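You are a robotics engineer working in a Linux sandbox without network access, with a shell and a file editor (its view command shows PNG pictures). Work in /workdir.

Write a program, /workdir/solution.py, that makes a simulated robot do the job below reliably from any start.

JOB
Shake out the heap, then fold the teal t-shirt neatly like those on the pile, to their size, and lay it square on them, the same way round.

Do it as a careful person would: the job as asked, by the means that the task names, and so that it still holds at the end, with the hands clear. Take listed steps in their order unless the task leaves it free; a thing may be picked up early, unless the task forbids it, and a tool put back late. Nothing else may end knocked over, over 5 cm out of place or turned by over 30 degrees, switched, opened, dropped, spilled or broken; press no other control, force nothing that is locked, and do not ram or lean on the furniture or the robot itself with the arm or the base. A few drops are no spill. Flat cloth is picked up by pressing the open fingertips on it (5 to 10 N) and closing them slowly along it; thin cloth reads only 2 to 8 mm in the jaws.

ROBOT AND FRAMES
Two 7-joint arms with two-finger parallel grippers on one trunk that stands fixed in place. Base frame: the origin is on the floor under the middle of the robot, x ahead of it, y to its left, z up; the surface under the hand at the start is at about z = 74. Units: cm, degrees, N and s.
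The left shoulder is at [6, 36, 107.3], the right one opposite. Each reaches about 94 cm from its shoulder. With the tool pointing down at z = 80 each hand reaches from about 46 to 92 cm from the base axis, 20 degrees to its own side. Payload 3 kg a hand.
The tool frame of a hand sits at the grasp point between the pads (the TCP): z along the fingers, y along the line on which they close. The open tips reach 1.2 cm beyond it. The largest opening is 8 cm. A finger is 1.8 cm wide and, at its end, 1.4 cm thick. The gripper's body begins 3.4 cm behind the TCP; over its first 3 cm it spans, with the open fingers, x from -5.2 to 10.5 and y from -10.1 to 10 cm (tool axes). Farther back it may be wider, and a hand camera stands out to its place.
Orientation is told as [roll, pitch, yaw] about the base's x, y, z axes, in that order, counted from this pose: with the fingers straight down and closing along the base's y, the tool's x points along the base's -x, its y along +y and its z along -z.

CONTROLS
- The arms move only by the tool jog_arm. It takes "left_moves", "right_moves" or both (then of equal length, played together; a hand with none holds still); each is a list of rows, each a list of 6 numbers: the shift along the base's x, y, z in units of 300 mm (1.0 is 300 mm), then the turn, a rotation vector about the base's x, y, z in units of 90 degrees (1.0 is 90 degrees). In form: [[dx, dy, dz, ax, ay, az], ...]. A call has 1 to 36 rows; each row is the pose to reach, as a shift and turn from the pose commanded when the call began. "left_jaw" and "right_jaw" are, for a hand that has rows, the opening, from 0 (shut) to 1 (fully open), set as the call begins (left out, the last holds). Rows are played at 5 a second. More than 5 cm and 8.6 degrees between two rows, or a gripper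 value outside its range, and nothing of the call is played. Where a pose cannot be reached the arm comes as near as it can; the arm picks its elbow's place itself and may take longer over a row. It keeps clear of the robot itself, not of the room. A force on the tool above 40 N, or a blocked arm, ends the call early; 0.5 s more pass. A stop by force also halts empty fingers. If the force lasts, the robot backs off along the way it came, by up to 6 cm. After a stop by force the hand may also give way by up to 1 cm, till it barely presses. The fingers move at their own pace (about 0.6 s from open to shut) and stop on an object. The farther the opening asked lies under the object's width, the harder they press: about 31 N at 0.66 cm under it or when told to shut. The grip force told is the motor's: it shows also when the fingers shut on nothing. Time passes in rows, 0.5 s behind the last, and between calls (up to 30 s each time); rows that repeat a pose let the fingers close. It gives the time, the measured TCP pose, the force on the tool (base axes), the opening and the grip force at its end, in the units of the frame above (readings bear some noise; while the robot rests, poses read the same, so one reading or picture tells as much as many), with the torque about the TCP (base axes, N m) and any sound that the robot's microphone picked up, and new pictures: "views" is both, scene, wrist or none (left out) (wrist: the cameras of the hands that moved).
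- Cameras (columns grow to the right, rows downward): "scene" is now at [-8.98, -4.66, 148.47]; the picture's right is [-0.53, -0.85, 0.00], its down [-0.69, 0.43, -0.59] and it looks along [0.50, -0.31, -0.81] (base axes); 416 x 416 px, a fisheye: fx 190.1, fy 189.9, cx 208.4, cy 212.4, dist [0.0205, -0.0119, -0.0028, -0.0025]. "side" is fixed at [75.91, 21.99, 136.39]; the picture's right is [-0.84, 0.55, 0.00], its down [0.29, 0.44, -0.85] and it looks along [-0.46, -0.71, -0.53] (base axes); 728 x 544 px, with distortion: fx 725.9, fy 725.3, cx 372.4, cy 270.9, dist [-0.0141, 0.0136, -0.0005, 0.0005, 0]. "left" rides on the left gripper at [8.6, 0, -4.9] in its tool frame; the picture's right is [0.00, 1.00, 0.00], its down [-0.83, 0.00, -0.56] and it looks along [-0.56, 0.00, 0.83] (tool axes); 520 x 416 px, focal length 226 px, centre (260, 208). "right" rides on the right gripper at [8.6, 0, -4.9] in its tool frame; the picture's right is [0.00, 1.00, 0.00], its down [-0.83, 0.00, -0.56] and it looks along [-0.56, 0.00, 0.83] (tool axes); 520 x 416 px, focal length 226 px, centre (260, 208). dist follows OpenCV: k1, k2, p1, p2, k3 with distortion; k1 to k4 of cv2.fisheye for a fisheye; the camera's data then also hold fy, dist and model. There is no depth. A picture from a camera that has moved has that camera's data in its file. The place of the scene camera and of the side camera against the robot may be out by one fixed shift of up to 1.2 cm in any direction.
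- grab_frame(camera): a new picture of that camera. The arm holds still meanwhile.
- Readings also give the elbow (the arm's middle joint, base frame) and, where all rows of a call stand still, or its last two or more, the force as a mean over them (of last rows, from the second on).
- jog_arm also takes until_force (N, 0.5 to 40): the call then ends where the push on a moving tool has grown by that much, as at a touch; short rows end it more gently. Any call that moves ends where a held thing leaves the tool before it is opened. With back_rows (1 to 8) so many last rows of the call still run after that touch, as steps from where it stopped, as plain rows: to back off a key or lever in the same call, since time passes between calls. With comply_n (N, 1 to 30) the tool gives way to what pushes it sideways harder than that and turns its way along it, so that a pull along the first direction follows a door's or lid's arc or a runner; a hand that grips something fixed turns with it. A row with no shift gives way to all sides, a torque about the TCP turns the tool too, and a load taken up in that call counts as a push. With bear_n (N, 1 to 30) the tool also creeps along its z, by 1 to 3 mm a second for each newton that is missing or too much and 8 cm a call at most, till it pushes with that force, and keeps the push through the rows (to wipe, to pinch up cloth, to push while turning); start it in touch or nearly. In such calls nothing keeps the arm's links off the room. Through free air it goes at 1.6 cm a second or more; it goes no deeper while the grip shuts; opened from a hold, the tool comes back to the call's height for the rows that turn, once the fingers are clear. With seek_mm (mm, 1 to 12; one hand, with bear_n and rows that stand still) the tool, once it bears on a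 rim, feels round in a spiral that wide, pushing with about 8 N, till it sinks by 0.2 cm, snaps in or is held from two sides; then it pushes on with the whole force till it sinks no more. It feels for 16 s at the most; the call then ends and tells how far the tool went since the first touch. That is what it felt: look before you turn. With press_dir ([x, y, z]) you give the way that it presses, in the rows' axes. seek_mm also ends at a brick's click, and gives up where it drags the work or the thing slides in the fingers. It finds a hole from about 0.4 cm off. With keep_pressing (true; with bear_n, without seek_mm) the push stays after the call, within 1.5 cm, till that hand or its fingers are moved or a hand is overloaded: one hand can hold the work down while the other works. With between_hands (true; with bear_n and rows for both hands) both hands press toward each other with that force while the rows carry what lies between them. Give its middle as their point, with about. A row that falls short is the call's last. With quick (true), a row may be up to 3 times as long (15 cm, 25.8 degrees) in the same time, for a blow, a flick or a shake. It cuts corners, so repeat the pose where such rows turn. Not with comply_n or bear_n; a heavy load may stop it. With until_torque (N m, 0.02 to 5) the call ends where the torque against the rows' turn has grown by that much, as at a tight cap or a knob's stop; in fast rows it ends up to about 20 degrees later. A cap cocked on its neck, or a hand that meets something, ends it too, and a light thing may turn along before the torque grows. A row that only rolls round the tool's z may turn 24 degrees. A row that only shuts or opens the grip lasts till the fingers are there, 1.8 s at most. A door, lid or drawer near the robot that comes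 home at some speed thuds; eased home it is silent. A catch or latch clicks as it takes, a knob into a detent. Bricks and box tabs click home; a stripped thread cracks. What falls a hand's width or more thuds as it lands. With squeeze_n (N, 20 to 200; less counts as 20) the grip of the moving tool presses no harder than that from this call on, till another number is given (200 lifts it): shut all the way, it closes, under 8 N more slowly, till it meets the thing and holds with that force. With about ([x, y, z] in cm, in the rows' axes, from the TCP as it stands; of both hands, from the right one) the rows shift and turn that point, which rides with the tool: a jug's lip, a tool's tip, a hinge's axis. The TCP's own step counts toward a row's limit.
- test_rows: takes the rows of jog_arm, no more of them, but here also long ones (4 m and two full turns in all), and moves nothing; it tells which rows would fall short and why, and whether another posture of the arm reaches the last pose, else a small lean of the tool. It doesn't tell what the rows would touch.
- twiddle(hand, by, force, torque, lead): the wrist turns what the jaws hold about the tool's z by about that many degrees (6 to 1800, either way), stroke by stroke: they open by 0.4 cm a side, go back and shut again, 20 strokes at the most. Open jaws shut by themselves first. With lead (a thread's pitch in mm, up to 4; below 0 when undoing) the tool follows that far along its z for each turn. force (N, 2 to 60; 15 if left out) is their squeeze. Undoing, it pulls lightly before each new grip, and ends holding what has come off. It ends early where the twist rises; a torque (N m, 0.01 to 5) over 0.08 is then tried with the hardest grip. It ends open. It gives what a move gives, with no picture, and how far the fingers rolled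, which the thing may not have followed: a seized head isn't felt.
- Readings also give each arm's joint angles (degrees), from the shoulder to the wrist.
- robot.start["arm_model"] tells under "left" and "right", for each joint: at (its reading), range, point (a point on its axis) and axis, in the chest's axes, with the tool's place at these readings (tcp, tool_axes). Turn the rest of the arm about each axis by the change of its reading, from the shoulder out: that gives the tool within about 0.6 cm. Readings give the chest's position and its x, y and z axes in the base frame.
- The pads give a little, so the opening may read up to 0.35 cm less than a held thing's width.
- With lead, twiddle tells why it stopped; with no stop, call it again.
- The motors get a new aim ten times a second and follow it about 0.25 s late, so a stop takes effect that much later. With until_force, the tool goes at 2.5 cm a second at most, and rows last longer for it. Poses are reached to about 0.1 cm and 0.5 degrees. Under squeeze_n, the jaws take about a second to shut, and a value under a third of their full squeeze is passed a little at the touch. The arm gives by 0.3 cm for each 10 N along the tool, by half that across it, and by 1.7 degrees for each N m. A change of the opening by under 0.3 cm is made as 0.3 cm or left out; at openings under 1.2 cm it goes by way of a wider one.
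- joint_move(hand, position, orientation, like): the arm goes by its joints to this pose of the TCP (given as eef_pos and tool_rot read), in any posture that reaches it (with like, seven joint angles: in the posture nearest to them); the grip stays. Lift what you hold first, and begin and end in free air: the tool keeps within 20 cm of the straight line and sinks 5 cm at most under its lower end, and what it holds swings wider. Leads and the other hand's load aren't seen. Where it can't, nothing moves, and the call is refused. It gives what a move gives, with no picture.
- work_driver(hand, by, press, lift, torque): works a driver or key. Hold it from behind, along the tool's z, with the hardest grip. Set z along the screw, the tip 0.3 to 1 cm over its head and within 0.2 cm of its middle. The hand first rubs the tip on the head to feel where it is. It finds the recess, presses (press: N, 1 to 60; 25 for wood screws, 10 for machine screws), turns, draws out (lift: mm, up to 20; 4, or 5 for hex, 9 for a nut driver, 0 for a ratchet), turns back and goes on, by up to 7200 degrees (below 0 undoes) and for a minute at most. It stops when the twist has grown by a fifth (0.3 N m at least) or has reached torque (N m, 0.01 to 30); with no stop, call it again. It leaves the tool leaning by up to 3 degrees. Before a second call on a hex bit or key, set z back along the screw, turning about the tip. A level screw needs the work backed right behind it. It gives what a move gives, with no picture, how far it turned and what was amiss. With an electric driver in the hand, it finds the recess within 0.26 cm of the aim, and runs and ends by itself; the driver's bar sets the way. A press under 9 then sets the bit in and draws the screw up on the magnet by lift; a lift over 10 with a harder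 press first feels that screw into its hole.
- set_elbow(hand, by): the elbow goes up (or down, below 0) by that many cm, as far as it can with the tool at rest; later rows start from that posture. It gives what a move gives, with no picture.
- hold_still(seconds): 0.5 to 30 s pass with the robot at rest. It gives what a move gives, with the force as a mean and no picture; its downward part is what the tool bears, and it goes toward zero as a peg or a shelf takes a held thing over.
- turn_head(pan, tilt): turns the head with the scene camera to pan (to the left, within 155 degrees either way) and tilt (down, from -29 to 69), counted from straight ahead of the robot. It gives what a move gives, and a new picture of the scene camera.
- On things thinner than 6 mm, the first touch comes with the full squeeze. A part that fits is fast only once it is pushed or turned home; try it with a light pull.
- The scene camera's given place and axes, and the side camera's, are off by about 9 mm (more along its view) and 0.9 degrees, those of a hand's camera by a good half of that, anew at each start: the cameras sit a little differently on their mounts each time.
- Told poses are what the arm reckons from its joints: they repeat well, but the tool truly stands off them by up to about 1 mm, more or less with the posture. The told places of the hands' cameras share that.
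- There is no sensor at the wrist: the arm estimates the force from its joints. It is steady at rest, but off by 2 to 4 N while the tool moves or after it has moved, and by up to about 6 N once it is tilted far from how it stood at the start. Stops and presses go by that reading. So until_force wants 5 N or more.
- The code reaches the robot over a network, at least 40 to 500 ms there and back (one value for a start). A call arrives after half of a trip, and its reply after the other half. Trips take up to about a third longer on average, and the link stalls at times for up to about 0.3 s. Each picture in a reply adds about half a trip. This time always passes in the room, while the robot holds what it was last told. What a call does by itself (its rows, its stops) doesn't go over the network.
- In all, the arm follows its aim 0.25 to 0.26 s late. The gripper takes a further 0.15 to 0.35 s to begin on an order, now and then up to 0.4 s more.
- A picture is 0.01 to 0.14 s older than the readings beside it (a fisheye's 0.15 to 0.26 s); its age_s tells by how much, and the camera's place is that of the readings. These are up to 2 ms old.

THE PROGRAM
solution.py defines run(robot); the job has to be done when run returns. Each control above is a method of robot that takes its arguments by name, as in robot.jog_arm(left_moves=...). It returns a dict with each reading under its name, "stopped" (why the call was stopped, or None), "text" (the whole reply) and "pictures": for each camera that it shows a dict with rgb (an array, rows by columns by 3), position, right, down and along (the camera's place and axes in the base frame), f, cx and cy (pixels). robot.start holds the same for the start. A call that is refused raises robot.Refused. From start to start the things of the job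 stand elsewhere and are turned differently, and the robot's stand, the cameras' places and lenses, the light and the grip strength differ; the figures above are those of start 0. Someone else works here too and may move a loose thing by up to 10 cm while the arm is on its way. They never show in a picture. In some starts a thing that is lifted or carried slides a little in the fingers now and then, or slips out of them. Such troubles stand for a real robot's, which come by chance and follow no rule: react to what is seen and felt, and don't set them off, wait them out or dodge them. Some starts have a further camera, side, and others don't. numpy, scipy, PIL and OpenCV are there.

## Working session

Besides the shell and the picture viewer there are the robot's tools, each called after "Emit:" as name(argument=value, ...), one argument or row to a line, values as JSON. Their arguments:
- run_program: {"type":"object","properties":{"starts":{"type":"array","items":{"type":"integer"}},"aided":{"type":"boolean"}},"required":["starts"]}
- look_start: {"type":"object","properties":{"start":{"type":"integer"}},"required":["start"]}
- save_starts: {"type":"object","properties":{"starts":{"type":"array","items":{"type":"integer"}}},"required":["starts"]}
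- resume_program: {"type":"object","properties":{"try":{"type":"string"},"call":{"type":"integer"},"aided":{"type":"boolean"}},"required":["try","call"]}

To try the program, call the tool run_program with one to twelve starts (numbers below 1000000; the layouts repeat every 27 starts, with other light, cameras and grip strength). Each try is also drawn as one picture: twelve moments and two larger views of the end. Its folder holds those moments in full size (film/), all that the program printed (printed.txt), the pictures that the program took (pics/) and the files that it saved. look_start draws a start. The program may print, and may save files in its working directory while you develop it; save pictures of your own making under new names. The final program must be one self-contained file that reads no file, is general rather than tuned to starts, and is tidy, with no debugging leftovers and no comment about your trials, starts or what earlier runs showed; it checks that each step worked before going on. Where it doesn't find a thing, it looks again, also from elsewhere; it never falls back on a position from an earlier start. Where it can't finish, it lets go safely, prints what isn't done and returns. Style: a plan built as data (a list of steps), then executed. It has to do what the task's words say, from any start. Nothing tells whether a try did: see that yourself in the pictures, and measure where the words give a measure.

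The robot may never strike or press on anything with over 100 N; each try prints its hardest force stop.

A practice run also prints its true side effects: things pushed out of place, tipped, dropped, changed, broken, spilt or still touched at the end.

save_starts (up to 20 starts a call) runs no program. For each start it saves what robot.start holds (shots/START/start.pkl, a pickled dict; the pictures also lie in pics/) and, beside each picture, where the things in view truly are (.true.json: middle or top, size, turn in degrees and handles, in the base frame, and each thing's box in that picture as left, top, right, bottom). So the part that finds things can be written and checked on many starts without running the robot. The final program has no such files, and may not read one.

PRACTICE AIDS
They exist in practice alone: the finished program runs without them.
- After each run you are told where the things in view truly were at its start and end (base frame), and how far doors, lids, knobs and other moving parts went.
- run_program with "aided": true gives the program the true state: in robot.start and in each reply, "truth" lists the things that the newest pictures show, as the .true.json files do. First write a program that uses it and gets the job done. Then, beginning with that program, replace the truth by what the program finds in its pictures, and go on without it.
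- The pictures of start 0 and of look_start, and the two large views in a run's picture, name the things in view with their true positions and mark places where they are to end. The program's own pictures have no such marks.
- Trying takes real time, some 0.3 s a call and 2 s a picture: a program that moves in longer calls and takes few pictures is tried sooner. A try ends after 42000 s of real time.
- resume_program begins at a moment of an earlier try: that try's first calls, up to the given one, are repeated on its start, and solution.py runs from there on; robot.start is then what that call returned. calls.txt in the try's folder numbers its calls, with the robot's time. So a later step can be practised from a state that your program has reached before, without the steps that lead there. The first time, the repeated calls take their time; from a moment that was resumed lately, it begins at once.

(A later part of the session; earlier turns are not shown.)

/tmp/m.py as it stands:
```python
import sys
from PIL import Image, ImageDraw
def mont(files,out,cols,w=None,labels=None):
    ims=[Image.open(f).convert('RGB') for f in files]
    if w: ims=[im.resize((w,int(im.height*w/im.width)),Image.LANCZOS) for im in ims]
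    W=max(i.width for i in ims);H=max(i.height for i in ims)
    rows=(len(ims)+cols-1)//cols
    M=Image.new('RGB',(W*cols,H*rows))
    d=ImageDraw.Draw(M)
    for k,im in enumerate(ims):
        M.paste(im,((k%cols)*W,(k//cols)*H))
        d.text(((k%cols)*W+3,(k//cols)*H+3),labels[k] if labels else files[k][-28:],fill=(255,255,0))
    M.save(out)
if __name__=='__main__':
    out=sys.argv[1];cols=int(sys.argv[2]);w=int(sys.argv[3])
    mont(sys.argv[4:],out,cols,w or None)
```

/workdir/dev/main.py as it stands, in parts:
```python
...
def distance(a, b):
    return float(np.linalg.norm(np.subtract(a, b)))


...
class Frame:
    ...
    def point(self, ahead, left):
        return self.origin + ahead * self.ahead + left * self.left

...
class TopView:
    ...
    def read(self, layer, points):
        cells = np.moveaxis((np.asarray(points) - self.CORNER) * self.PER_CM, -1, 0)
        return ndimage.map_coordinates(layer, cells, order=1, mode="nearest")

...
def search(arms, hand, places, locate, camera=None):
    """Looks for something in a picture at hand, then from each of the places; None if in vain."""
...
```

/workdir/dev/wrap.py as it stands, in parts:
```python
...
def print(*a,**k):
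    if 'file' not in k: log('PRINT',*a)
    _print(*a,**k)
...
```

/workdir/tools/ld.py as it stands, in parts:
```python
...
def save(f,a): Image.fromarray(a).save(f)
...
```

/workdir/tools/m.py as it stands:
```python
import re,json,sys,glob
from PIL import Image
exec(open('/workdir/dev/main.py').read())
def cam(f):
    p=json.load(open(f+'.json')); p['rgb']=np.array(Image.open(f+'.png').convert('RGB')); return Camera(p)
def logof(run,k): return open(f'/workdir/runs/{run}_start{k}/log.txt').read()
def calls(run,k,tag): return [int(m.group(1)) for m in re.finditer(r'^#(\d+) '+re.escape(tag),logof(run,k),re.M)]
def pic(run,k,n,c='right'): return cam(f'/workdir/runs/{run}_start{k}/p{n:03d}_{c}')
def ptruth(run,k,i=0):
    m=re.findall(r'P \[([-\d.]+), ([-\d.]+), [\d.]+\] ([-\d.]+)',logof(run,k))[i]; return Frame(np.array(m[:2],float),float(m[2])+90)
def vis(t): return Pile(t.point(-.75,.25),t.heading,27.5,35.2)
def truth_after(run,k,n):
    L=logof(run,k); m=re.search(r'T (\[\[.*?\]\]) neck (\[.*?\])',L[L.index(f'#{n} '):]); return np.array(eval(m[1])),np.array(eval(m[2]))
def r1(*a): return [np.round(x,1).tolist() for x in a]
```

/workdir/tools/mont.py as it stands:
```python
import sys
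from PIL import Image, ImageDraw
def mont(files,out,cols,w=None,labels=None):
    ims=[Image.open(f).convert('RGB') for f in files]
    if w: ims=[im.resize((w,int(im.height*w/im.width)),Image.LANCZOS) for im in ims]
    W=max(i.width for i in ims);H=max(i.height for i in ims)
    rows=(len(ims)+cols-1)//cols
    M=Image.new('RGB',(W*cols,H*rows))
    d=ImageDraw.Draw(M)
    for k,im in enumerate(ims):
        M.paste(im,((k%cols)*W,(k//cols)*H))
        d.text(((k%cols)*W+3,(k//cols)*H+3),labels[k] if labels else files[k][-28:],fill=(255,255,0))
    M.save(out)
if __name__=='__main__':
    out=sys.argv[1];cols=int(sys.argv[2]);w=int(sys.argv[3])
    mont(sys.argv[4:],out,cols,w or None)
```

```bash
cd /workdir && ls runs | grep ^022; cut -c1-250 runs/022_start0/log.txt | head -90; echo; cut -c1-250 runs/025_start0/log.txt | sed -n '/STEP catch/,/#24/p'
```

```text
022_start0
022_start1
022_start11
022_start12
022_start15
022_start17
022_start2
022_start3
022_start5
022_start6
022_start8
022_start9
start 0 {'u': 18, 'spin': 45, 'up': 3, 'deep': 3, 'pull': 5, 'relax': 0, 'ua': 14.2, 'uc': 13.5, 'po': 8, 'delta': 5, 'across': False, 'half': 10.5, 'lo': 8, 'lf': 7, 'wide': 0.3, 'over': 2}
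#1 turn_head t=1.4 w=4  | l [40.92, -3.75, 104.59] F[0.0, 0.1, 0.0] o7.99 | r [37.16, -45.54, 104.01] F[0.2, 0.0, -0.5] o7.99
      J [41.3, -1.7, 7.3, 124.4, 0.2, 57.3, 48.6] e[ 11.  30. 139.] [-21.2, -39.1, 4.1, 159.5, 3.0, 59.6, -19.6] e[ -6. -31. 137.]
    T [[48.6, -40.5, 74.4], [59.1, -37.9, 74.2], [50.0, -52.3, 75.2], [51.1, -33.8, 74.1]] neck [68.9, -42.9, 74.5] open 0.12 top 88.4
    P [53.8, -6.5, 76.9] -87.0
#2 jog_arm t=4.5 w=9  | l [61.99, -9.91, 100.04] F[2.5, 3.1, 1.1] o7.99 | r [50.47, -51.5, 90.0] F[1.5, -0.9, -1.8] o7.99
      J [13.3, 55.4, 22.8, 57.4, 37.3, 92.2, -114.1] e[ 35.  26. 119.] [-8.1, 3.9, -10.9, 143.0, 1.0, 33.2, -109.9] e[ 16. -39. 138.]
    T [[48.6, -40.5, 74.4], [59.1, -37.9, 74.2], [50.0, -52.3, 75.2], [51.1, -33.8, 74.1]] neck [68.9, -42.9, 74.5] open 0.12 top 88.4
    P [53.8, -6.5, 76.9] -87.0
#3 tip near t=6.9 w=53  | l [62.06, -9.91, 100.01] F[1.8, 2.8, 0.4] o7.99 | r [50.52, -51.5, 76.53] F[0.2, -0.6, -0.8] o7.99
      J [13.3, 55.5, 22.8, 57.2, 37.2, 92.3, -114.0] e[ 35.  26. 119.] [-12.2, 25.3, -5.3, 140.4, 9.7, 14.6, -116.2] e[ 26. -41. 132.]
#4 tip press t=8.6 w=111  | l [62.04, -9.91, 100.02] F[1.7, 2.8, 0.4] o7.99 | r [50.57, -51.51, 75.7] F[-1.5, -1.5, 5.6] o7.99
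      J [13.3, 55.5, 22.8, 57.2, 37.2, 92.3, -114.0] e[ 35.  26. 119.] [-13.2, 26.7, -4.2, 140.2, 10.2, 12.8, -116.7] e[ 27. -42. 132.]
    T [[48.6, -40.5, 74.4], [59.1, -37.9, 74.2], [50.2, -52.4, 75.6], [51.1, -33.8, 74.1]] neck [68.9, -42.9, 74.5] open 0.12 top 88.4
    P [53.8, -6.5, 76.9] -87.0
#5 tip shut t=11.6 w=238  | l [62.04, -9.91, 100.02] F[1.8, 2.9, 0.2] o7.99 | r [50.65, -51.49, 75.76] F[2.4, 0.7, 6.5] o0.44
      J [13.3, 55.5, 22.8, 57.2, 37.2, 92.3, -114.0] e[ 35.  26. 119.] [-12.9, 26.7, -4.6, 139.9, 9.8, 13.4, -116.2] e[ 27. -41. 132.]
    T [[48.2, -40.4, 74.4], [59.0, -38.4, 74.2], [50.5, -52.3, 75.4], [51.0, -33.7, 74.1]] neck [68.8, -43.7, 74.4] open 0.12 top 88.2
    P [53.8, -6.5, 76.9] -87.0
#6 hang t=16.4 w=354  | l [62.06, -9.9, 100.01] F[1.7, 2.0, 0.9] o7.99 | r [41.92, -27.99, 165.66] F[0.9, 0.5, -0.4] o0.44
      J [13.3, 55.5, 22.8, 57.2, 37.2, 92.3, -114.0] e[ 35.  26. 119.] [21.9, -23.8, -26.2, 81.7, 68.5, 93.6, -61.0] e[  2. -42. 139.]
    T [[42.0, -20.5, 91.4], [44.0, -30.9, 114.5], [41.8, -27.8, 164.8], [41.4, -33.1, 102.5]] neck [38.2, -20.0, 136.8] open 0.07 top 168.0
    P [53.8, -6.5, 76.9] -87.0
#7 look t=18.6 w=161  | l [51.25, -2.62, 99.92] F[0.8, 0.1, -0.9] o7.99 | r [41.9, -27.96, 165.62] F[1.0, -1.6, -0.5] o0.44
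      J [1.4, 15.8, 27.1, 120.4, 66.3, 59.6, -126.5] e[ 22.  32. 136.] [21.9, -24.0, -26.1, 81.9, 68.5, 93.5, -61.1] e[  2. -42. 139.]
    T [[41.4, -19.0, 91.5], [42.4, -30.1, 114.4], [41.8, -27.8, 164.8], [39.2, -31.8, 102.5]] neck [38.5, -19.0, 137.0] open 0.06 top 167.9
    P [53.8, -6.5, 76.9] -87.0
tips [array([ 39.1, -21.6,  90.8])]
aim [ 39.1 -21.6  90.6]
#8 reach t=21.1 w=187  | l [37.6, -24.32, 93.62] F[0.8, 2.5, -0.8] o7.99 | r [41.89, -27.99, 165.63] F[1.4, 0.0, -2.2] o0.44
      J [15.0, 42.7, 38.5, 107.5, 85.3, 56.4, -144.9] e[ 30.  24. 126.] [21.9, -24.0, -26.1, 81.9, 68.5, 93.5, -61.1] e[  2. -42. 139.]
    T [[39.8, -22.8, 91.3], [43.0, -31.2, 114.4], [41.8, -27.8, 164.8], [39.4, -32.9, 102.6]] neck [38.7, -19.6, 136.9] open 0.06 top 167.9
    P [53.8, -6.5, 76.9] -87.0
#9 shut t=23.0 w=134  | l [37.61, -24.3, 93.63] F[0.8, 2.3, -0.7] o0.0 | r [41.87, -27.99, 165.62] F[1.5, 0.2, -2.3] o0.44
      J [15.0, 42.7, 38.5, 107.6, 85.4, 56.3, -144.9] e[ 30.  24. 126.] [21.9, -24.0, -26.1, 81.9, 68.5, 93.5, -61.1] e[  2. -42. 139.]
    T [[39.7, -22.2, 92.1], [43.0, -30.6, 114.4], [41.8, -27.8, 164.8], [39.6, -32.4, 102.5]] neck [38.3, -19.5, 136.9] open 0.06 top 167.9
    P [53.8, -6.5, 76.9] -87.0
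MISS air
#10 back t=25.8 w=181  | l [43.95, -13.0, 94.79] F[0.1, 0.1, 1.6] o7.96 | r [41.87, -27.98, 165.63] F[0.9, 0.0, -1.7] o0.44
      J [4.4, 35.3, 33.3, 114.5, 78.9, 68.7, -143.5] e[ 30.  30. 129.] [21.9, -24.0, -26.1, 81.9, 68.5, 93.5, -61.1] e[  2. -42. 139.]
    T [[45.6, -15.6, 91.3], [42.4, -29.7, 114.3], [41.8, -27.8, 164.8], [39.1, -31.5, 102.4]] neck [38.6, -18.9, 137.0] open 0.08 top 167.9
    P [53.8, -6.5, 76.9] -87.0
#11 reach t=28.2 w=134  | l [44.14, -18.31, 93.82] F[1.9, 3.9, -0.4] o7.96 | r [41.85, -28.02, 165.62] F[1.9, 0.9, -1.8] o0.44
      J [9.0, 41.8, 34.7, 106.8, 78.8, 64.0, -141.6] e[ 31.  27. 126.] [21.9, -24.0, -26.2, 81.9, 68.5, 93.5, -61.1] e[  2. -42. 139.]
    T [[41.4, -19.5, 90.7], [40.2, -30.9, 114.6], [41.8, -27.8, 164.8], [39.2, -30.7, 102.3]] neck [39.4, -18.5, 137.0] open 0.06 top 167.9
    P [53.8, -6.5, 76.9] -87.0
#12 shut t=30.0 w=95  | l [44.14, -18.26, 93.84] F[1.3, 2.7, -0.2] o0.24 | r [41.87, -27.99, 165.62] F[1.9, 0.8, -2.0] o0.44
      J [9.0, 41.7, 34.7, 106.9, 78.8, 64.0, -141.6] e[ 31.  27. 126.] [21.9, -24.0, -26.2, 81.9, 68.5, 93.5, -61.1] e[  2. -42. 139.]
    T [[42.1, -20.5, 90.5], [40.1, -31.5, 114.6], [41.8, -27.8, 164.8], [38.9, -31.6, 102.4]] neck [39.2, -18.9, 137.0] open 0.07 top 167.9
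    P [53.8, -6.5, 76.9] -87.0
L 71.97202356771888
#13 stretch t=35.1 w=420  | l [65.98, -17.96, 125.89] F[-1.3, -0.1, -0.8] o0.24 | r [66.04, -89.95, 126.04] F[1.7, 0.7, -0.4] o0.41
      J [22.2, 31.1, 25.6, 64.3, 3.6, 50.1, -26.3] e[ 26.  24. 131.] [-13.4, 38.8, -53.4, 61.3, 57.5, 62.1, -44.8] e[ 28. -48. 129.]
    T [[67.1, -17.6, 121.7], [67.3, -51.4, 91.6], [65.8, -89.8, 125.2], [69.1, -42.6, 82.9]] neck [66.4, -77.0, 98.1] open 0.11 top 127.4
#14 lay t=38.7 w=338  | l [36.02, -18.02, 92.06] F[0.8, 0.1, -0.5] o0.24 | r [35.95, -89.97, 91.93] F[0.7, -0.3, 0.7] o0.41
      J [43.1, 21.4, 20.4, 135.4, 13.5, -16.1, -19.9] e[ 18.  21. 134.] [-16.0, 27.3, -50.6, 122.8, 91.0, 43.1, -112.0] e[ 23. -47. 133.]
#15 release+look t=42.8 w=350  | l [36.03, -18.0, 92.09] F[-0.6, 0.8, -1.7] o0.24 | r [48.05, -67.99, 122.06] F[0.7, -0.3, -0.8] o3.6
      J [43.1, 21.3, 20.5, 135.5, 13.5, -16.1, -19.9] e[ 18.  21. 134.] [-4.1, 9.4, -30.9, 84.4, -9.6, 106.9, -36.8] e[ 18. -41. 137.]
    T [[37.2, -17.5, 88.0], [50.1, -49.1, 74.1], [40.0, -89.5, 76.4], [62.3, -42.5, 74.1]] neck [45.0, -74.4, 74.2] open 0.37 top 93.3
    P [53.8, -6.5, 76.9] -87.0
collar [ 47.75901141 -73.49037433] -46.30087658080812 0.4151942686030816 truth [ 46.12707947 -75.67267116] -48.4718512768855
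edge 4.9
#16 shoulder near t=45.9 w=206  | l [36.01, -18.02, 92.09] F[-0.4, 0.9, -2.4] o0.24 | r [55.26, -55.42, 76.53] F[1.0, -0.2, -1.6] o7.99
      J [43.1, 21.3, 20.5, 135.5, 13.4, -16.1, -19.9] e[ 18.  21. 134.] [-4.2, 31.7, -14.8, 128.5, 21.5, 22.1, -2.7] e[ 29. -40. 130.]
#17 shoulder press t=47.6 w=116  | l [35.99, -18.0, 92.1] F[-0.4, 0.9, -2.4] o0.24 | r [55.34, -55.43, 75.48] F[-1.9, -0.7, 7.0] o7.99
      J [43.1, 21.3, 20.5, 135.5, 13.4, -16.1, -19.9] e[ 18.  21. 134.] [-4.7, 33.4, -14.0, 127.9, 22.1, 20.9, -3.0] e[ 30. -40. 129.]
    T [[37.1, -17.5, 88.0], [50.1, -49.1, 74.1], [40.0, -89.5, 76.4], [62.3, -42.5, 74.1]] neck [45.0, -74.4, 74.2] open 0.37 top 93.3
    P [53.8, -6.5, 76.9] -87.0
#18 shoulder shut t=51.0 w=214  | l [35.99, -18.0, 92.1] F[-0.3, 0.4, -1.8] o0.24 | r [55.43, -55.44, 75.51] F[0.2, -1.9, 6.6] o0.48
      J [43.1, 21.3, 20.5, 135.5, 13.4, -16.1, -19.9] e[ 18.  21. 134.] [-4.8, 33.4, -13.9, 127.9, 22.2, 20.5, -2.9] e[ 30. -40. 129.]
    T [[37.1, -17.5, 88.0], [50.4, -49.1, 74.3], [40.0, -89.1, 76.5], [62.2, -46.9, 74.1]] neck [47.6, -72.8, 74.2] open 0.35 top 93.3
    P [53.8, -6.5, 76.9] -87.0
#19 side hang t=55.7 w=342  | l [34.48, -31.2, 136.03] F[-0.2, 0.1, -1.6] o0.24 | r [29.03, -82.89, 129.91] F[2.3, -0.4, -1.5] o0.48
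      J [25.6, 9.2, 44.3, 90.7, 1.9, 28.3, 34.9] e[ 13.  26. 138.] [-12.8, -24.0, -43.3, 107.8, -9.3, 71.7, 12.8] e[ -2. -40. 139.]
    T [[33.8, -31.4, 132.3], [34.4, -27.1, 90.9], [24.7, -75.2, 76.1], [32.3, -79.1, 119.1]] neck [28.8, -88.5, 110.7] open 0.12 top 136.9
#20 tauten t=58.8 w=215 stopped in row 10 (right hand): the force on the tool changed by as much as was asked; the | l [34.42, -31.47, 135.87] F[-1.3, -3.7, -2.9] o0.24 | r [28.73, -86.46, 129.5] F[2.3, 3.5, 0.1] o0.48
      J [25.8, 9.7, 44.4, 90.3, 1.8, 28.3, 34.7] e[ 13.  26. 137.] [-10.7, -17.6, -49.6, 102.7, -4.6, 71.3, 7.3] e[  1. -41. 139.]
    T [[33.7, -32.0, 132.0], [36.6, -28.2, 90.8], [27.5, -76.9, 75.9], [33.1, -81.6, 120.0]] neck [29.7, -91.2, 110.2] open 0.1 top 136.8
span 52.33558063115379 55.64937645652464 pull 4.128854545876014 -3.7080318525114584
#21 grab_frame t=58.8 w=33  | l [34.42, -31.47, 135.87] F[-1.3, -3.7, -2.9] o0.24 | r [28.73, -86.46, 129.5] F[2.3, 3.5, 0.1] o0.48
    T [[33.7, -31.9, 132.1], [35.9, -28.8, 90.7], [27.6, -76.9, 75.9], [33.3, -81.6, 120.0]] neck [29.7, -91.2, 110.2] open 0.1 top 136.8
hem hangs 45.67 sleeve 53.599999999999994
#22 lay t=64.0 w=354  | l [61.84, -25.25, 91.7] F[0.1, -2.4, -1.0] o0.24 | r [77.03, -77.42, 81.22] F[1.2, 2.3, -1.4] o0.48
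      J [10.4, 63.8, 47.8, 86.2, -11.7, 0.2, 2.8] e[ 35.  24. 116.] [-10.7, 64.0, -25.5, 72.1, 39.7, 22.7, 17.3] e[ 37. -45. 114.]
    T [[61.1, -25.8, 87.9], [35.4, -27.1, 74.2], [28.3, -77.6, 74.4], [75.2, -71.4, 74.1]] neck [64.8, -86.2, 74.2] open 0.68 top 92.7
    P [53.8, -6.5, 76.9] -87.0
#23 release+look t=68.3 w=142  | l [40.09, -9.84, 100.08] F[2.0, -0.8, 0.5] o3.64 | r [53.93, -62.15, 130.15] F[-0.5, 0.7, -0.9] o3.57
      J [-5.8, 17.0, 62.2, 118.3, -18.3, 54.9, -3.9] e[ 20.  30. 136.] [-4.1, 23.1, -30.4, 53.5, -2.4, 126.0, -35.3] e[ 25. -42. 134.]
    T [[60.8, -36.8, 75.8], [35.4, -27.1, 74.2], [28.2, -77.6, 74.3], [75.2, -72.3, 74.1]] neck [64.1, -87.1, 74.2] open 0.71 top 79.7
    P [53.8, -6.5, 76.9] -87.0

STEP catch_corner
#11 catch_corner t=34.3 w=117  | l [62.1, -10.0, 99.99] F[0.9, 2.4, 0.4] o7.99 | r [41.74, -27.96, 165.55] F[1.9, -0.4, -0.2] o0.68
      J [19.0, 54.6, 12.1, 56.0, 45.0, 95.2, -116.0] e[ 34.  24. 119.] [-2.2, -20.9, -13.4, 81.8, 79.2, 101.3, -62.9] e[  2. -38. 140.]
    T [[44.6, -18.1, 94.8], [38.7, -23.6, 117.6], [40.9, -28.5, 163.6], [39.7, -32.0, 106.4]] neck [33.3, -22.7, 141.1] open 0.06 top 168.4 corners [[31.7, -20.9, 133.5], [39.1, -33.1, 110.3], [49.4, -30.9, 109.5], [47.2, -17.6, 98.8]]
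    P [53.8, -6.5, 76.9] -87.0
#12 catch_corner t=37.1 w=94  | l [51.23, -2.68, 100.01] F[1.4, 2.5, -0.8] o7.99 | r [41.73, -27.95, 165.55] F[2.0, 0.9, -0.8] o0.68
      J [13.9, 14.6, 13.7, 120.1, 69.0, 62.3, -127.6] e[ 21.  30. 136.] [-2.2, -20.9, -13.4, 81.8, 79.2, 101.3, -62.9] e[  2. -38. 140.]
    T [[44.9, -18.2, 94.8], [38.9, -23.9, 117.6], [40.9, -28.5, 163.6], [40.3, -32.3, 106.4]] neck [33.3, -23.1, 141.0] open 0.07 top 168.4 corners [[31.6, -21.4, 133.5], [39.7, -33.4, 110.3], [49.9, -30.8, 109.5], [47.4, -17.6, 98.8]]
    P [53.8, -6.5, 76.9] -87.0
  > locate_lowest_tip [ 44.7 -17.7  94.6]
#13 catch_corner t=40.4 w=101  | l [44.22, -19.0, 98.36] F[0.0, 2.7, -0.4] o7.99 | r [41.74, -27.94, 165.55] F[1.5, -0.6, 0.0] o0.68
      J [21.1, 30.4, 21.7, 111.5, 94.4, 66.8, -141.8] e[ 26.  25. 131.] [-2.2, -20.9, -13.4, 81.8, 79.2, 101.3, -62.9] e[  2. -38. 140.]
    T [[44.6, -18.1, 94.8], [38.8, -23.9, 117.6], [40.9, -28.5, 163.6], [40.5, -32.2, 106.4]] neck [33.3, -23.1, 141.0] open 0.07 top 168.4 corners [[31.6, -21.5, 133.5], [39.9, -33.3, 110.3], [50.1, -30.6, 109.5], [47.2, -17.6, 98.8]]
    P [53.8, -6.5, 76.9] -87.0
#14 catch_corner:shut t=43.5 w=101  | l [44.22, -19.0, 98.37] F[-0.3, 2.7, -0.7] o0.34 | r [41.74, -27.95, 165.55] F[1.8, -0.5, 0.0] o0.68
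      J [21.1, 30.4, 21.7, 111.5, 94.4, 66.8, -141.8] e[ 26.  25. 131.] [-2.2, -20.9, -13.4, 81.8, 79.2, 101.3, -62.9] e[  2. -38. 140.]
    T [[45.1, -17.9, 94.7], [38.7, -23.9, 117.6], [40.9, -28.5, 163.6], [40.5, -32.3, 106.4]] neck [33.3, -23.1, 141.0] open 0.07 top 168.4 corners [[31.7, -21.4, 133.5], [40.8, -33.9, 107.9], [50.1, -30.6, 109.5], [46.1, -16.5, 99.3]]
    P [53.8, -6.5, 76.9] -87.0
STEP shake_out
#15 shake_out t=48.4 w=177  | l [65.9, -18.08, 125.93] F[-0.8, -1.0, -2.1] o0.34 | r [66.06, -85.33, 125.97] F[0.4, 0.0, -2.2] o0.68
      J [29.4, 29.9, 14.9, 63.9, 11.0, 50.8, -29.6] e[ 25.  23. 131.] [-20.5, 23.6, -27.9, 74.9, 33.8, 50.1, -37.2] e[ 23. -46. 133.]
    T [[65.9, -15.0, 124.0], [67.3, -48.0, 94.5], [64.7, -84.2, 124.9], [69.7, -43.2, 82.5]] neck [65.0, -76.1, 100.7] open 0.11 top 128.5 corners [[64.9, -15.4, 124.7], [63.1, -84.9, 125.2], [69.1, -86.5, 125.7], [65.9, -15.0, 124.0]]
#16 shake_out t=52.1 w=132  | l [36.08, -17.93, 92.03] F[-0.5, -0.9, -1.2] o0.34 | r [35.95, -85.27, 92.04] F[1.7, 1.3, -0.4] o0.68
      J [39.0, 22.2, 26.7, 134.6, 24.6, -16.3, -31.1] e[ 18.  21. 134.] [-35.8, 14.0, -24.4, 130.8, 87.0, 29.0, -114.9] e[ 16. -47. 136.]
    T [[36.1, -14.8, 90.1], [47.9, -47.2, 74.2], [34.6, -84.1, 91.0], [62.3, -43.4, 74.1]] neck [43.9, -76.3, 74.2] open 0.3 top 94.6 corners [[33.0, -84.7, 91.3], [39.0, -86.4, 91.8], [63.0, -40.8, 75.0], [35.1, -15.2, 90.8]]
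    P [53.8, -6.5, 76.9] -87.0
#17 look_down<shake_out t=56.5 w=228  | l [36.06, -17.9, 92.05] F[-1.0, -0.5, -1.2] o0.34 | r [48.04, -66.0, 122.03] F[0.1, -0.5, -0.6] o3.57
      J [38.9, 22.2, 26.8, 134.6, 24.6, -16.3, -31.0] e[ 18.  21. 134.] [-42.9, 0.3, 10.7, 94.4, -8.0, 97.7, -32.4] e[ 13. -40. 139.]
    T [[36.0, -14.8, 90.0], [48.4, -45.4, 74.2], [46.1, -85.5, 74.8], [63.1, -42.9, 74.1]] neck [43.7, -73.9, 74.2] open 0.37 top 94.5 corners [[32.0, -78.2, 75.6], [48.6, -84.5, 74.2], [64.0, -40.4, 74.9], [35.0, -15.2, 90.8]]
    P [53.8, -6.5, 76.9] -87.0
  > locate_collar ([ 45.9 -74.9],-52.6)
STEP spread
#18 pinch<spread t=59.6 w=125  | l [36.06, -17.91, 92.04] F[-1.3, -0.1, -1.8] o0.34 | r [55.27, -57.62, 76.29] F[1.3, -0.7, 0.5] o7.99
      J [38.9, 22.2, 26.8, 134.7, 24.6, -16.3, -31.0] e[ 18.  21. 134.] [-33.0, 32.0, 8.0, 127.1, -11.6, 21.8, 24.9] e[ 27. -48. 130.]
#19 pinch<spread:press t=62.0 w=103  | l [36.03, -17.9, 92.05] F[-1.4, -0.1, -1.8] o0.34 | r [55.35, -57.66, 75.46] F[0.1, -0.5, 8.0] o7.99
      J [38.9, 22.2, 26.8, 134.7, 24.6, -16.3, -31.0] e[ 18.  21. 134.] [-32.6, 33.3, 7.5, 126.6, -11.9, 20.8, 25.2] e[ 27. -48. 129.]
#20 pinch<spread:shut t=65.3 w=136  | l [36.03, -17.9, 92.05] F[-1.3, 0.0, -1.8] o0.34 | r [55.42, -57.64, 75.49] F[2.3, -1.0, 6.5] o0.48
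      J [38.9, 22.2, 26.8, 134.7, 24.6, -16.3, -31.0] e[ 18.  21. 134.] [-32.4, 33.3, 7.4, 126.4, -11.8, 21.0, 25.2] e[ 27. -48. 129.]
    T [[36.0, -14.8, 90.0], [48.4, -45.7, 74.2], [47.2, -85.3, 74.9], [63.2, -47.2, 74.1]] neck [46.2, -72.2, 74.2] open 0.36 top 94.5 corners [[33.9, -78.1, 75.5], [49.8, -84.4, 74.2], [64.7, -45.0, 75.0], [35.0, -15.2, 90.8]]
    P [53.8, -6.5, 76.9] -87.0
#21 lay_sideways<spread t=69.9 w=165  | l [34.55, -31.17, 136.04] F[-0.7, 0.2, -3.2] o0.34 | r [28.96, -82.83, 129.9] F[1.5, -0.3, 0.0] o0.48
      J [42.7, 7.4, 25.4, 90.6, 8.7, 28.5, 50.9] e[ 12.  26. 138.] [-52.6, -16.8, -12.4, 108.4, 6.7, 70.8, 1.7] e[  4. -36. 140.]
    T [[31.5, -30.1, 134.1], [40.3, -33.4, 95.1], [26.3, -73.2, 76.7], [32.7, -77.2, 117.3]] neck [30.3, -87.2, 111.8] open 0.12 top 137.7 corners [[28.8, -89.3, 119.5], [31.0, -89.5, 104.0], [40.0, -32.6, 108.5], [31.5, -30.1, 134.1]]
#22 tauten<lay_sideways t=73.5 w=135 stopped in row 11 (right hand): the force on the tool changed by as mu | l [34.49, -31.37, 135.92] F[-0.7, -2.3, -2.9] o0.34 | r [28.49, -87.68, 129.24] F[0.3, 4.3, -0.9] o0.48
      J [42.8, 7.8, 25.6, 90.3, 8.8, 28.6, 50.4] e[ 12.  26. 138.] [-52.9, -9.2, -15.5, 101.5, 8.9, 70.9, -1.9] e[  6. -40. 140.]
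  > tauten 57.0
#23 lay_sideways<spread t=78.2 w=135  | l [61.98, -25.17, 89.09] F[-1.1, -1.1, -2.0] o0.34 | r [77.51, -79.23, 81.51] F[-0.6, 2.2, -0.2] o0.48
      J [12.9, 64.9, 46.8, 85.0, 5.1, -1.1, 6.5] e[ 35.  23. 116.] [-26.1, 62.4, -6.7, 69.0, 8.0, 21.1, 33.1] e[ 34. -51. 115.]
    T [[59.2, -24.2, 87.1], [40.4, -30.0, 74.1], [28.8, -77.7, 74.2], [74.7, -71.0, 74.1]] neck [66.1, -86.4, 74.2] open 0.67 top 90.7 corners [[35.6, -31.9, 75.1], [30.0, -78.5, 74.2], [78.3, -83.2, 79.1], [64.0, -23.7, 89.3]]
    P [53.8, -6.5, 76.9] -87.0
#24 look_down<lay_sideways t=82.5 w=54  | l [49.79, -2.37, 117.06] F[0.4, 0.9, -0.5] o3.64 | r [51.96, -62.09, 129.89] F[1.0, 0.8, -1.1] o3.57
```

```bash
cd /workdir && cat > /tmp/a2.py <<'EOF'
exec(open('/workdir/tools/m.py').read())
def line(run,k,n):
    m=re.search(rf'^#{n} .*?\| l (\[.*?\]) F.*? o([\d.]+) \| r (\[.*?\]) F.*? o([\d.]+)',logof(run,k),re.M); return np.array(eval(m[1])),float(m[2]),np.array(eval(m[3])),float(m[4])
for run,ks,t1,t2 in(('022',[0,2,3,5,6,8,1,11,12,17,15,9],'side hang','release+look'),('025',[0,9,1,4,12,5,10,2,17,7,13,21],'lay_sideways<','look_down<lay')):
  for k in ks:
    try:
        n=calls(run,k,t1)[0]; l,lo,r,ro=line(run,k,n); c,neck=truth_after(run,k,n)
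        n2=[x for x in calls(run,k,t2) if x>n][0]; c2,_=truth_after(run,k,n2)
        sp=re.search(r"'spin': (-?\d+)",logof(run,k))
        st=calls(run,k,'stretch' if run=='022' else 'shake_out')[0]; a=line(run,k,st)
        print(run,k,'spin',sp and sp[1],'L %.1f'%distance(a[0],a[2]),'o',lo,'hem0',*r1(c[0]-l),'hem1',*r1(c[1]-l),'laid',*r1(c2[1]),n,n2)
    except Exception as x: print(run,k,'x',x)
EOF
python /tmp/a2.py
```

```text
022 0 spin 45 L 72.0 o 0.24 hem0 [-0.7, -0.2, -3.7] hem1 [-0.1, 4.1, -45.1] laid [35.4, -27.1, 74.2] 19 23
022 2 spin 90 L 72.2 o 0.34 hem0 [-3.1, -0.4, -0.4] hem1 [-5.1, 2.8, -41.5] laid [31.2, -34.5, 74.2] 16 20
022 3 spin 0 L 72.6 o 0.36 hem0 [0.3, 1.9, -1.1] hem1 [2.8, 6.9, -39.7] laid [32.7, -29.1, 74.2] 16 20
022 5 spin 90 L 71.3 o 0.26 hem0 [-3.1, -2.5, -3.5] hem1 [-2.4, 4.4, -45.5] laid [33.6, -25.5, 74.4] 19 23
022 6 spin 45 L 70.8 o 0.26 hem0 [-1.5, 2.9, -0.8] hem1 [-3.6, 6.1, -40.3] laid [32.0, -29.5, 74.2] 16 20
022 8 spin 0 L 73.0 o 0.31 hem0 [-0.3, 1.4, -1.1] hem1 [1.5, 7.0, -40.7] laid [31.2, -32.7, 74.2] 16 20
022 1 spin 90 L 72.9 o 0.33 hem0 [-2.8, -0.5, -0.2] hem1 [-2.6, 7.0, -41.5] laid [33.0, -31.0, 74.2] 19 23
022 11 spin 110 L 72.2 o 0.31 hem0 [-2.1, -0.3, -0.1] hem1 [-6.1, 4.6, -41.5] laid [32.0, -33.0, 74.2] 16 20
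022 12 spin -40 L 72.7 o 0.29 hem0 [-0.2, 0.6, 0.5] hem1 [8.8, -7.0, -37.5] laid [42.6, -35.2, 74.2] 16 21
022 17 spin 45 L 73.4 o 0.18 hem0 [-0.3, 1.2, 0.5] hem1 [2.4, 5.2, -41.8] laid [32.4, -31.8, 74.2] 16 20
022 15 spin 90 L 72.0 o 0.33 hem0 [-3.1, -0.9, 0.6] hem1 [-1.5, 7.8, -41.1] laid [31.6, -34.4, 74.2] 16 20
022 9 spin 0 L 72.2 o 0.28 hem0 [0.3, 2.9, -0.9] hem1 [1.0, 7.3, -38.8] laid [31.6, -40.1, 74.2] 16 20
025 0 spin None L 67.3 o 0.34 hem0 [-3.0, 1.1, -1.9] hem1 [5.8, -2.2, -40.9] laid [40.7, -30.0, 74.1] 21 24
025 9 spin None L 67.3 o 0.42 hem0 [-3.7, 1.5, -1.8] hem1 [3.3, 0.5, -38.1] laid [42.8, -36.4, 74.1] 21 24
025 1 spin None L 67.1 o 0.42 hem0 [-3.2, 2.6, -1.2] hem1 [2.4, 1.3, -38.8] laid [40.8, -33.7, 74.2] 21 24
025 4 spin None L 65.7 o 0.41 hem0 [-4.4, 1.6, -1.1] hem1 [3.4, -2.3, -38.7] laid [43.0, -32.9, 74.1] 21 24
025 12 spin None L 66.8 o 0.42 hem0 [-3.8, 1.7, -1.1] hem1 [2.1, 0.6, -39.0] laid [41.5, -35.4, 74.2] 21 24
025 5 spin None L 66.8 o 0.43 hem0 [-3.7, 2.0, -0.6] hem1 [5.6, 0.9, -38.4] laid [42.9, -30.2, 74.2] 21 24
025 10 spin None L 66.1 o 0.4 hem0 [-3.9, 2.9, -0.1] hem1 [4.7, -2.4, -37.0] laid [47.7, -35.6, 74.1] 21 24
025 2 spin None L 66.8 o 0.42 hem0 [-3.6, 2.1, -1.3] hem1 [-4.1, 0.4, -38.3] laid [40.1, -34.0, 74.2] 21 24
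025 17 spin None L 67.5 o 0.43 hem0 [-3.5, 1.6, -0.7] hem1 [5.9, 4.6, -39.6] laid [40.4, -29.5, 74.2] 21 24
025 7 spin None L 66.4 o 0.39 hem0 [-3.2, -0.3, -2.5] hem1 [2.3, 5.4, -41.6] laid [35.4, -34.5, 74.2] 21 24
025 13 spin None L 66.6 o 0.38 hem0 [-3.7, 2.6, 0.5] hem1 [-0.0, 2.8, -38.8] laid [40.6, -28.3, 74.2] 21 24
025 21 spin None L 68.1 o 0.35 hem0 [-3.4, 2.2, -0.8] hem1 [-2.9, 0.4, -38.0] laid [41.7, -27.1, 74.2] 21 24
```

```bash
cd /workdir && ls runs/025_start0 | head -100 | tr '\n' ' '; echo; ls runs/022_start2 | tr '\n' ' '; for k in 0 2 3 5 6 8 1 11 12 17 15 9; do echo $k $(grep -E '^span|hem hangs' runs/022_start$k/log.txt | head -2| cut -c1-90); done
```

```text
calls.txt film film.png log.txt p001_left.json p001_left.png p001_right.json p001_right.png p001_scene.json p001_scene.png p003_right.json p003_right.png p003_scene.json p003_scene.png p004_right.json p004_right.png p004_scene.json p004_scene.png p006_right.json p006_right.png p006_scene.json p006_scene.png p009_right.json p009_right.png p010_left.json p010_left.png p010_right.json p010_right.png p010_scene.json p010_scene.png p011_left.json p011_left.png p011_scene.json p011_scene.png p012_left.json p012_left.png p012_scene.json p012_scene.png p013_left.json p013_left.png p013_scene.json p013_scene.png p014_left.json p014_left.png p015_left.json p015_left.png p015_right.json p015_right.png p015_scene.json p015_scene.png p016_left.json p016_left.png p016_right.json p016_right.png p016_scene.json p016_scene.png p017_right.json p017_right.png p017_scene.json p017_scene.png p020_right.json p020_right.png p021_left.json p021_left.png p021_right.json p021_right.png p021_scene.json p021_scene.png p023_left.json p023_left.png p023_right.json p023_right.png p023_scene.json p023_scene.png p024_left.json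 p024_left.png p024_right.json p024_right.png p024_scene.json p024_scene.png p025_right.json p025_right.png p025_scene.json p025_scene.png p026_right.json p026_right.png p026_scene.json p026_scene.png p027_right.json p027_right.png p027_scene.json p027_scene.png p028_right.json p028_right.png p028_scene.json p028_scene.png pics printed.txt solution.py 
calls.txt film film.png log.txt p001_scene.json p001_scene.png p002_left.json p002_left.png p002_right.json p002_right.png p002_scene.json p002_scene.png p004_right.json p004_right.png p005_right.json p005_right.png p006_left.json p006_left.png p006_right.json p006_right.png p006_scene.json p006_scene.png p007_left.json p007_left.png p007_scene.json p007_scene.png p008_left.json p008_left.png p009_left.json p009_left.png p010_left.json p010_left.png p010_right.json p010_right.png p010_scene.json p010_scene.png p012_right.json p012_right.png p012_scene.json p012_scene.png p014_right.json p014_right.png p015_right.json p015_right.png p016_left.json p016_left.png p016_right.json p016_right.png p016_scene.json p016_scene.png p017_right.json p017_right.png p017_scene.json p017_scene.png p018_side.json p018_side.png p019_scene.json p019_scene.png p020_left.json p020_left.png p020_right.json p020_right.png p020_scene.json p020_scene.png p022_left.json p022_left.png p022_right.json p022_right.png p023_left.json p023_left.png p023_right.json p023_right.png p024_left.json p024_left.png p024_right.json p024_right.png p024_scene.json p024_scene.png p025_right.json p025_right.png p025_scene.json p025_scene.png p026_side.json p026_side.png p027_scene.json p027_scene.png p028_side.json p028_side.png p029_left.json p029_left.png p029_right.json p029_right.png p029_scene.json p029_scene.png p030_side.json p030_side.png p031_left.json p031_left.png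 p031_right.json p031_right.png p031_scene.json p031_scene.png p033_left.json p033_left.png p033_right.json p033_right.png p034_left.json p034_left.png p034_right.json p034_right.png p035_left.json p035_left.png p035_right.json p035_right.png p035_scene.json p035_scene.png p036_side.json p036_side.png p037_left.json p037_left.png p037_right.json p037_right.png p037_scene.json p037_scene.png p038_side.json p038_side.png p039_left.json p039_left.png p039_right.json p039_right.png p039_scene.json p039_scene.png p040_side.json p040_side.png p041_right.json p041_right.png pics printed.txt solution.py 0 span 52.33558063115379 55.64937645652464 pull 4.128854545876014 -3.7080318525114584 hem hangs 45.67 sleeve 53.599999999999994
2 span 52.220825347748 57.06037942390499 pull 3.49929360141529 -3.658234023071379 hem hangs 41.63000000000001 sleeve 51.35000000000001
3 span 52.406246765056544 57.313672016369715 pull 1.1518283358587866 -2.079103288744789 hem hangs 40.33999999999999 sleeve 52.09
5 span 50.843361415232955 54.26739813184339 pull 7.150058333693953 -6.971018243766445 hem hangs 45.7 sleeve 55.68000000000001
6 span 52.22292312768407 57.222409945754634 pull 2.102735607723722 -2.4844262295080335 hem hangs 40.620000000000005 sleeve 52.510000000000005
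8 span 52.36592498944328 57.22990389647706 pull 0.7836393610591753 -3.3976483760359057 hem hangs 41.53 sleeve 52.879999999999995
1 span 52.32316695308111 57.066509442929835 pull 5.293066458464655 -5.506298964249418 hem hangs 41.59 sleeve 51.74000000000001
11 span 52.34179209771098 57.143346069336886 pull 3.681264860788487 -4.367141262058477 hem hangs 41.5 sleeve 52.139999999999986
12 span 49.67835041544757 54.7254830951724 pull -1.008366815344641 -3.4360037837915423 hem hangs 38.08 sleeve 37.68000000000001
17 span 50.942530365108496 55.94207986837815 pull 0.41491853365959114 -0.25569990156833233 hem hangs 42.120000000000005 sleeve 54.629999999999995
15 span 52.288374424914 56.61297201172184 pull 6.890154914212415 -2.8947543629866623 hem hangs 41.48999999999998 sleeve 51.68999999999998
9 span 53.546141784446064 58.523456835699655 pull 2.1851621069361142 -5.060401944378916 hem hangs 39.77999999999999 sleeve 48.33999999999999
```

```bash
cd /workdir && python - <<'EOF'
from PIL import Image
import glob
L=[('022',2,16),('022',6,16),('022',11,16),('022',15,16),('022',17,16),('022',3,16),('025',0,21),('025',9,21),('025',1,21),('025',10,21),('025',2,21),('025',7,21)]
W=Image.new('RGB',(6*320,2*420))
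for i,(r,k,n) in enumerate(L):
    im=Image.open(f'runs/{r}_start{k}/p{n:03d}_scene.png').convert('RGB').crop((90,70,330,385)).resize((320,420),Image.LANCZOS)
    W.paste(im.point(lambda v:min(255,int(255*(v/255)**.7))),(i%6*320,i//6*420))
W.save('/tmp/m40.png')
EOF
fs=""; for a in "2 20" "6 20" "11 20" "15 20" "17 20" "3 20" "8 20" "1 23"; do set -- $a; fs="$fs runs/022_start$1/p0$2_right.png"; done; python tools/mont.py /tmp/m41.png 4 480 $fs
```

```text
(no output)
```

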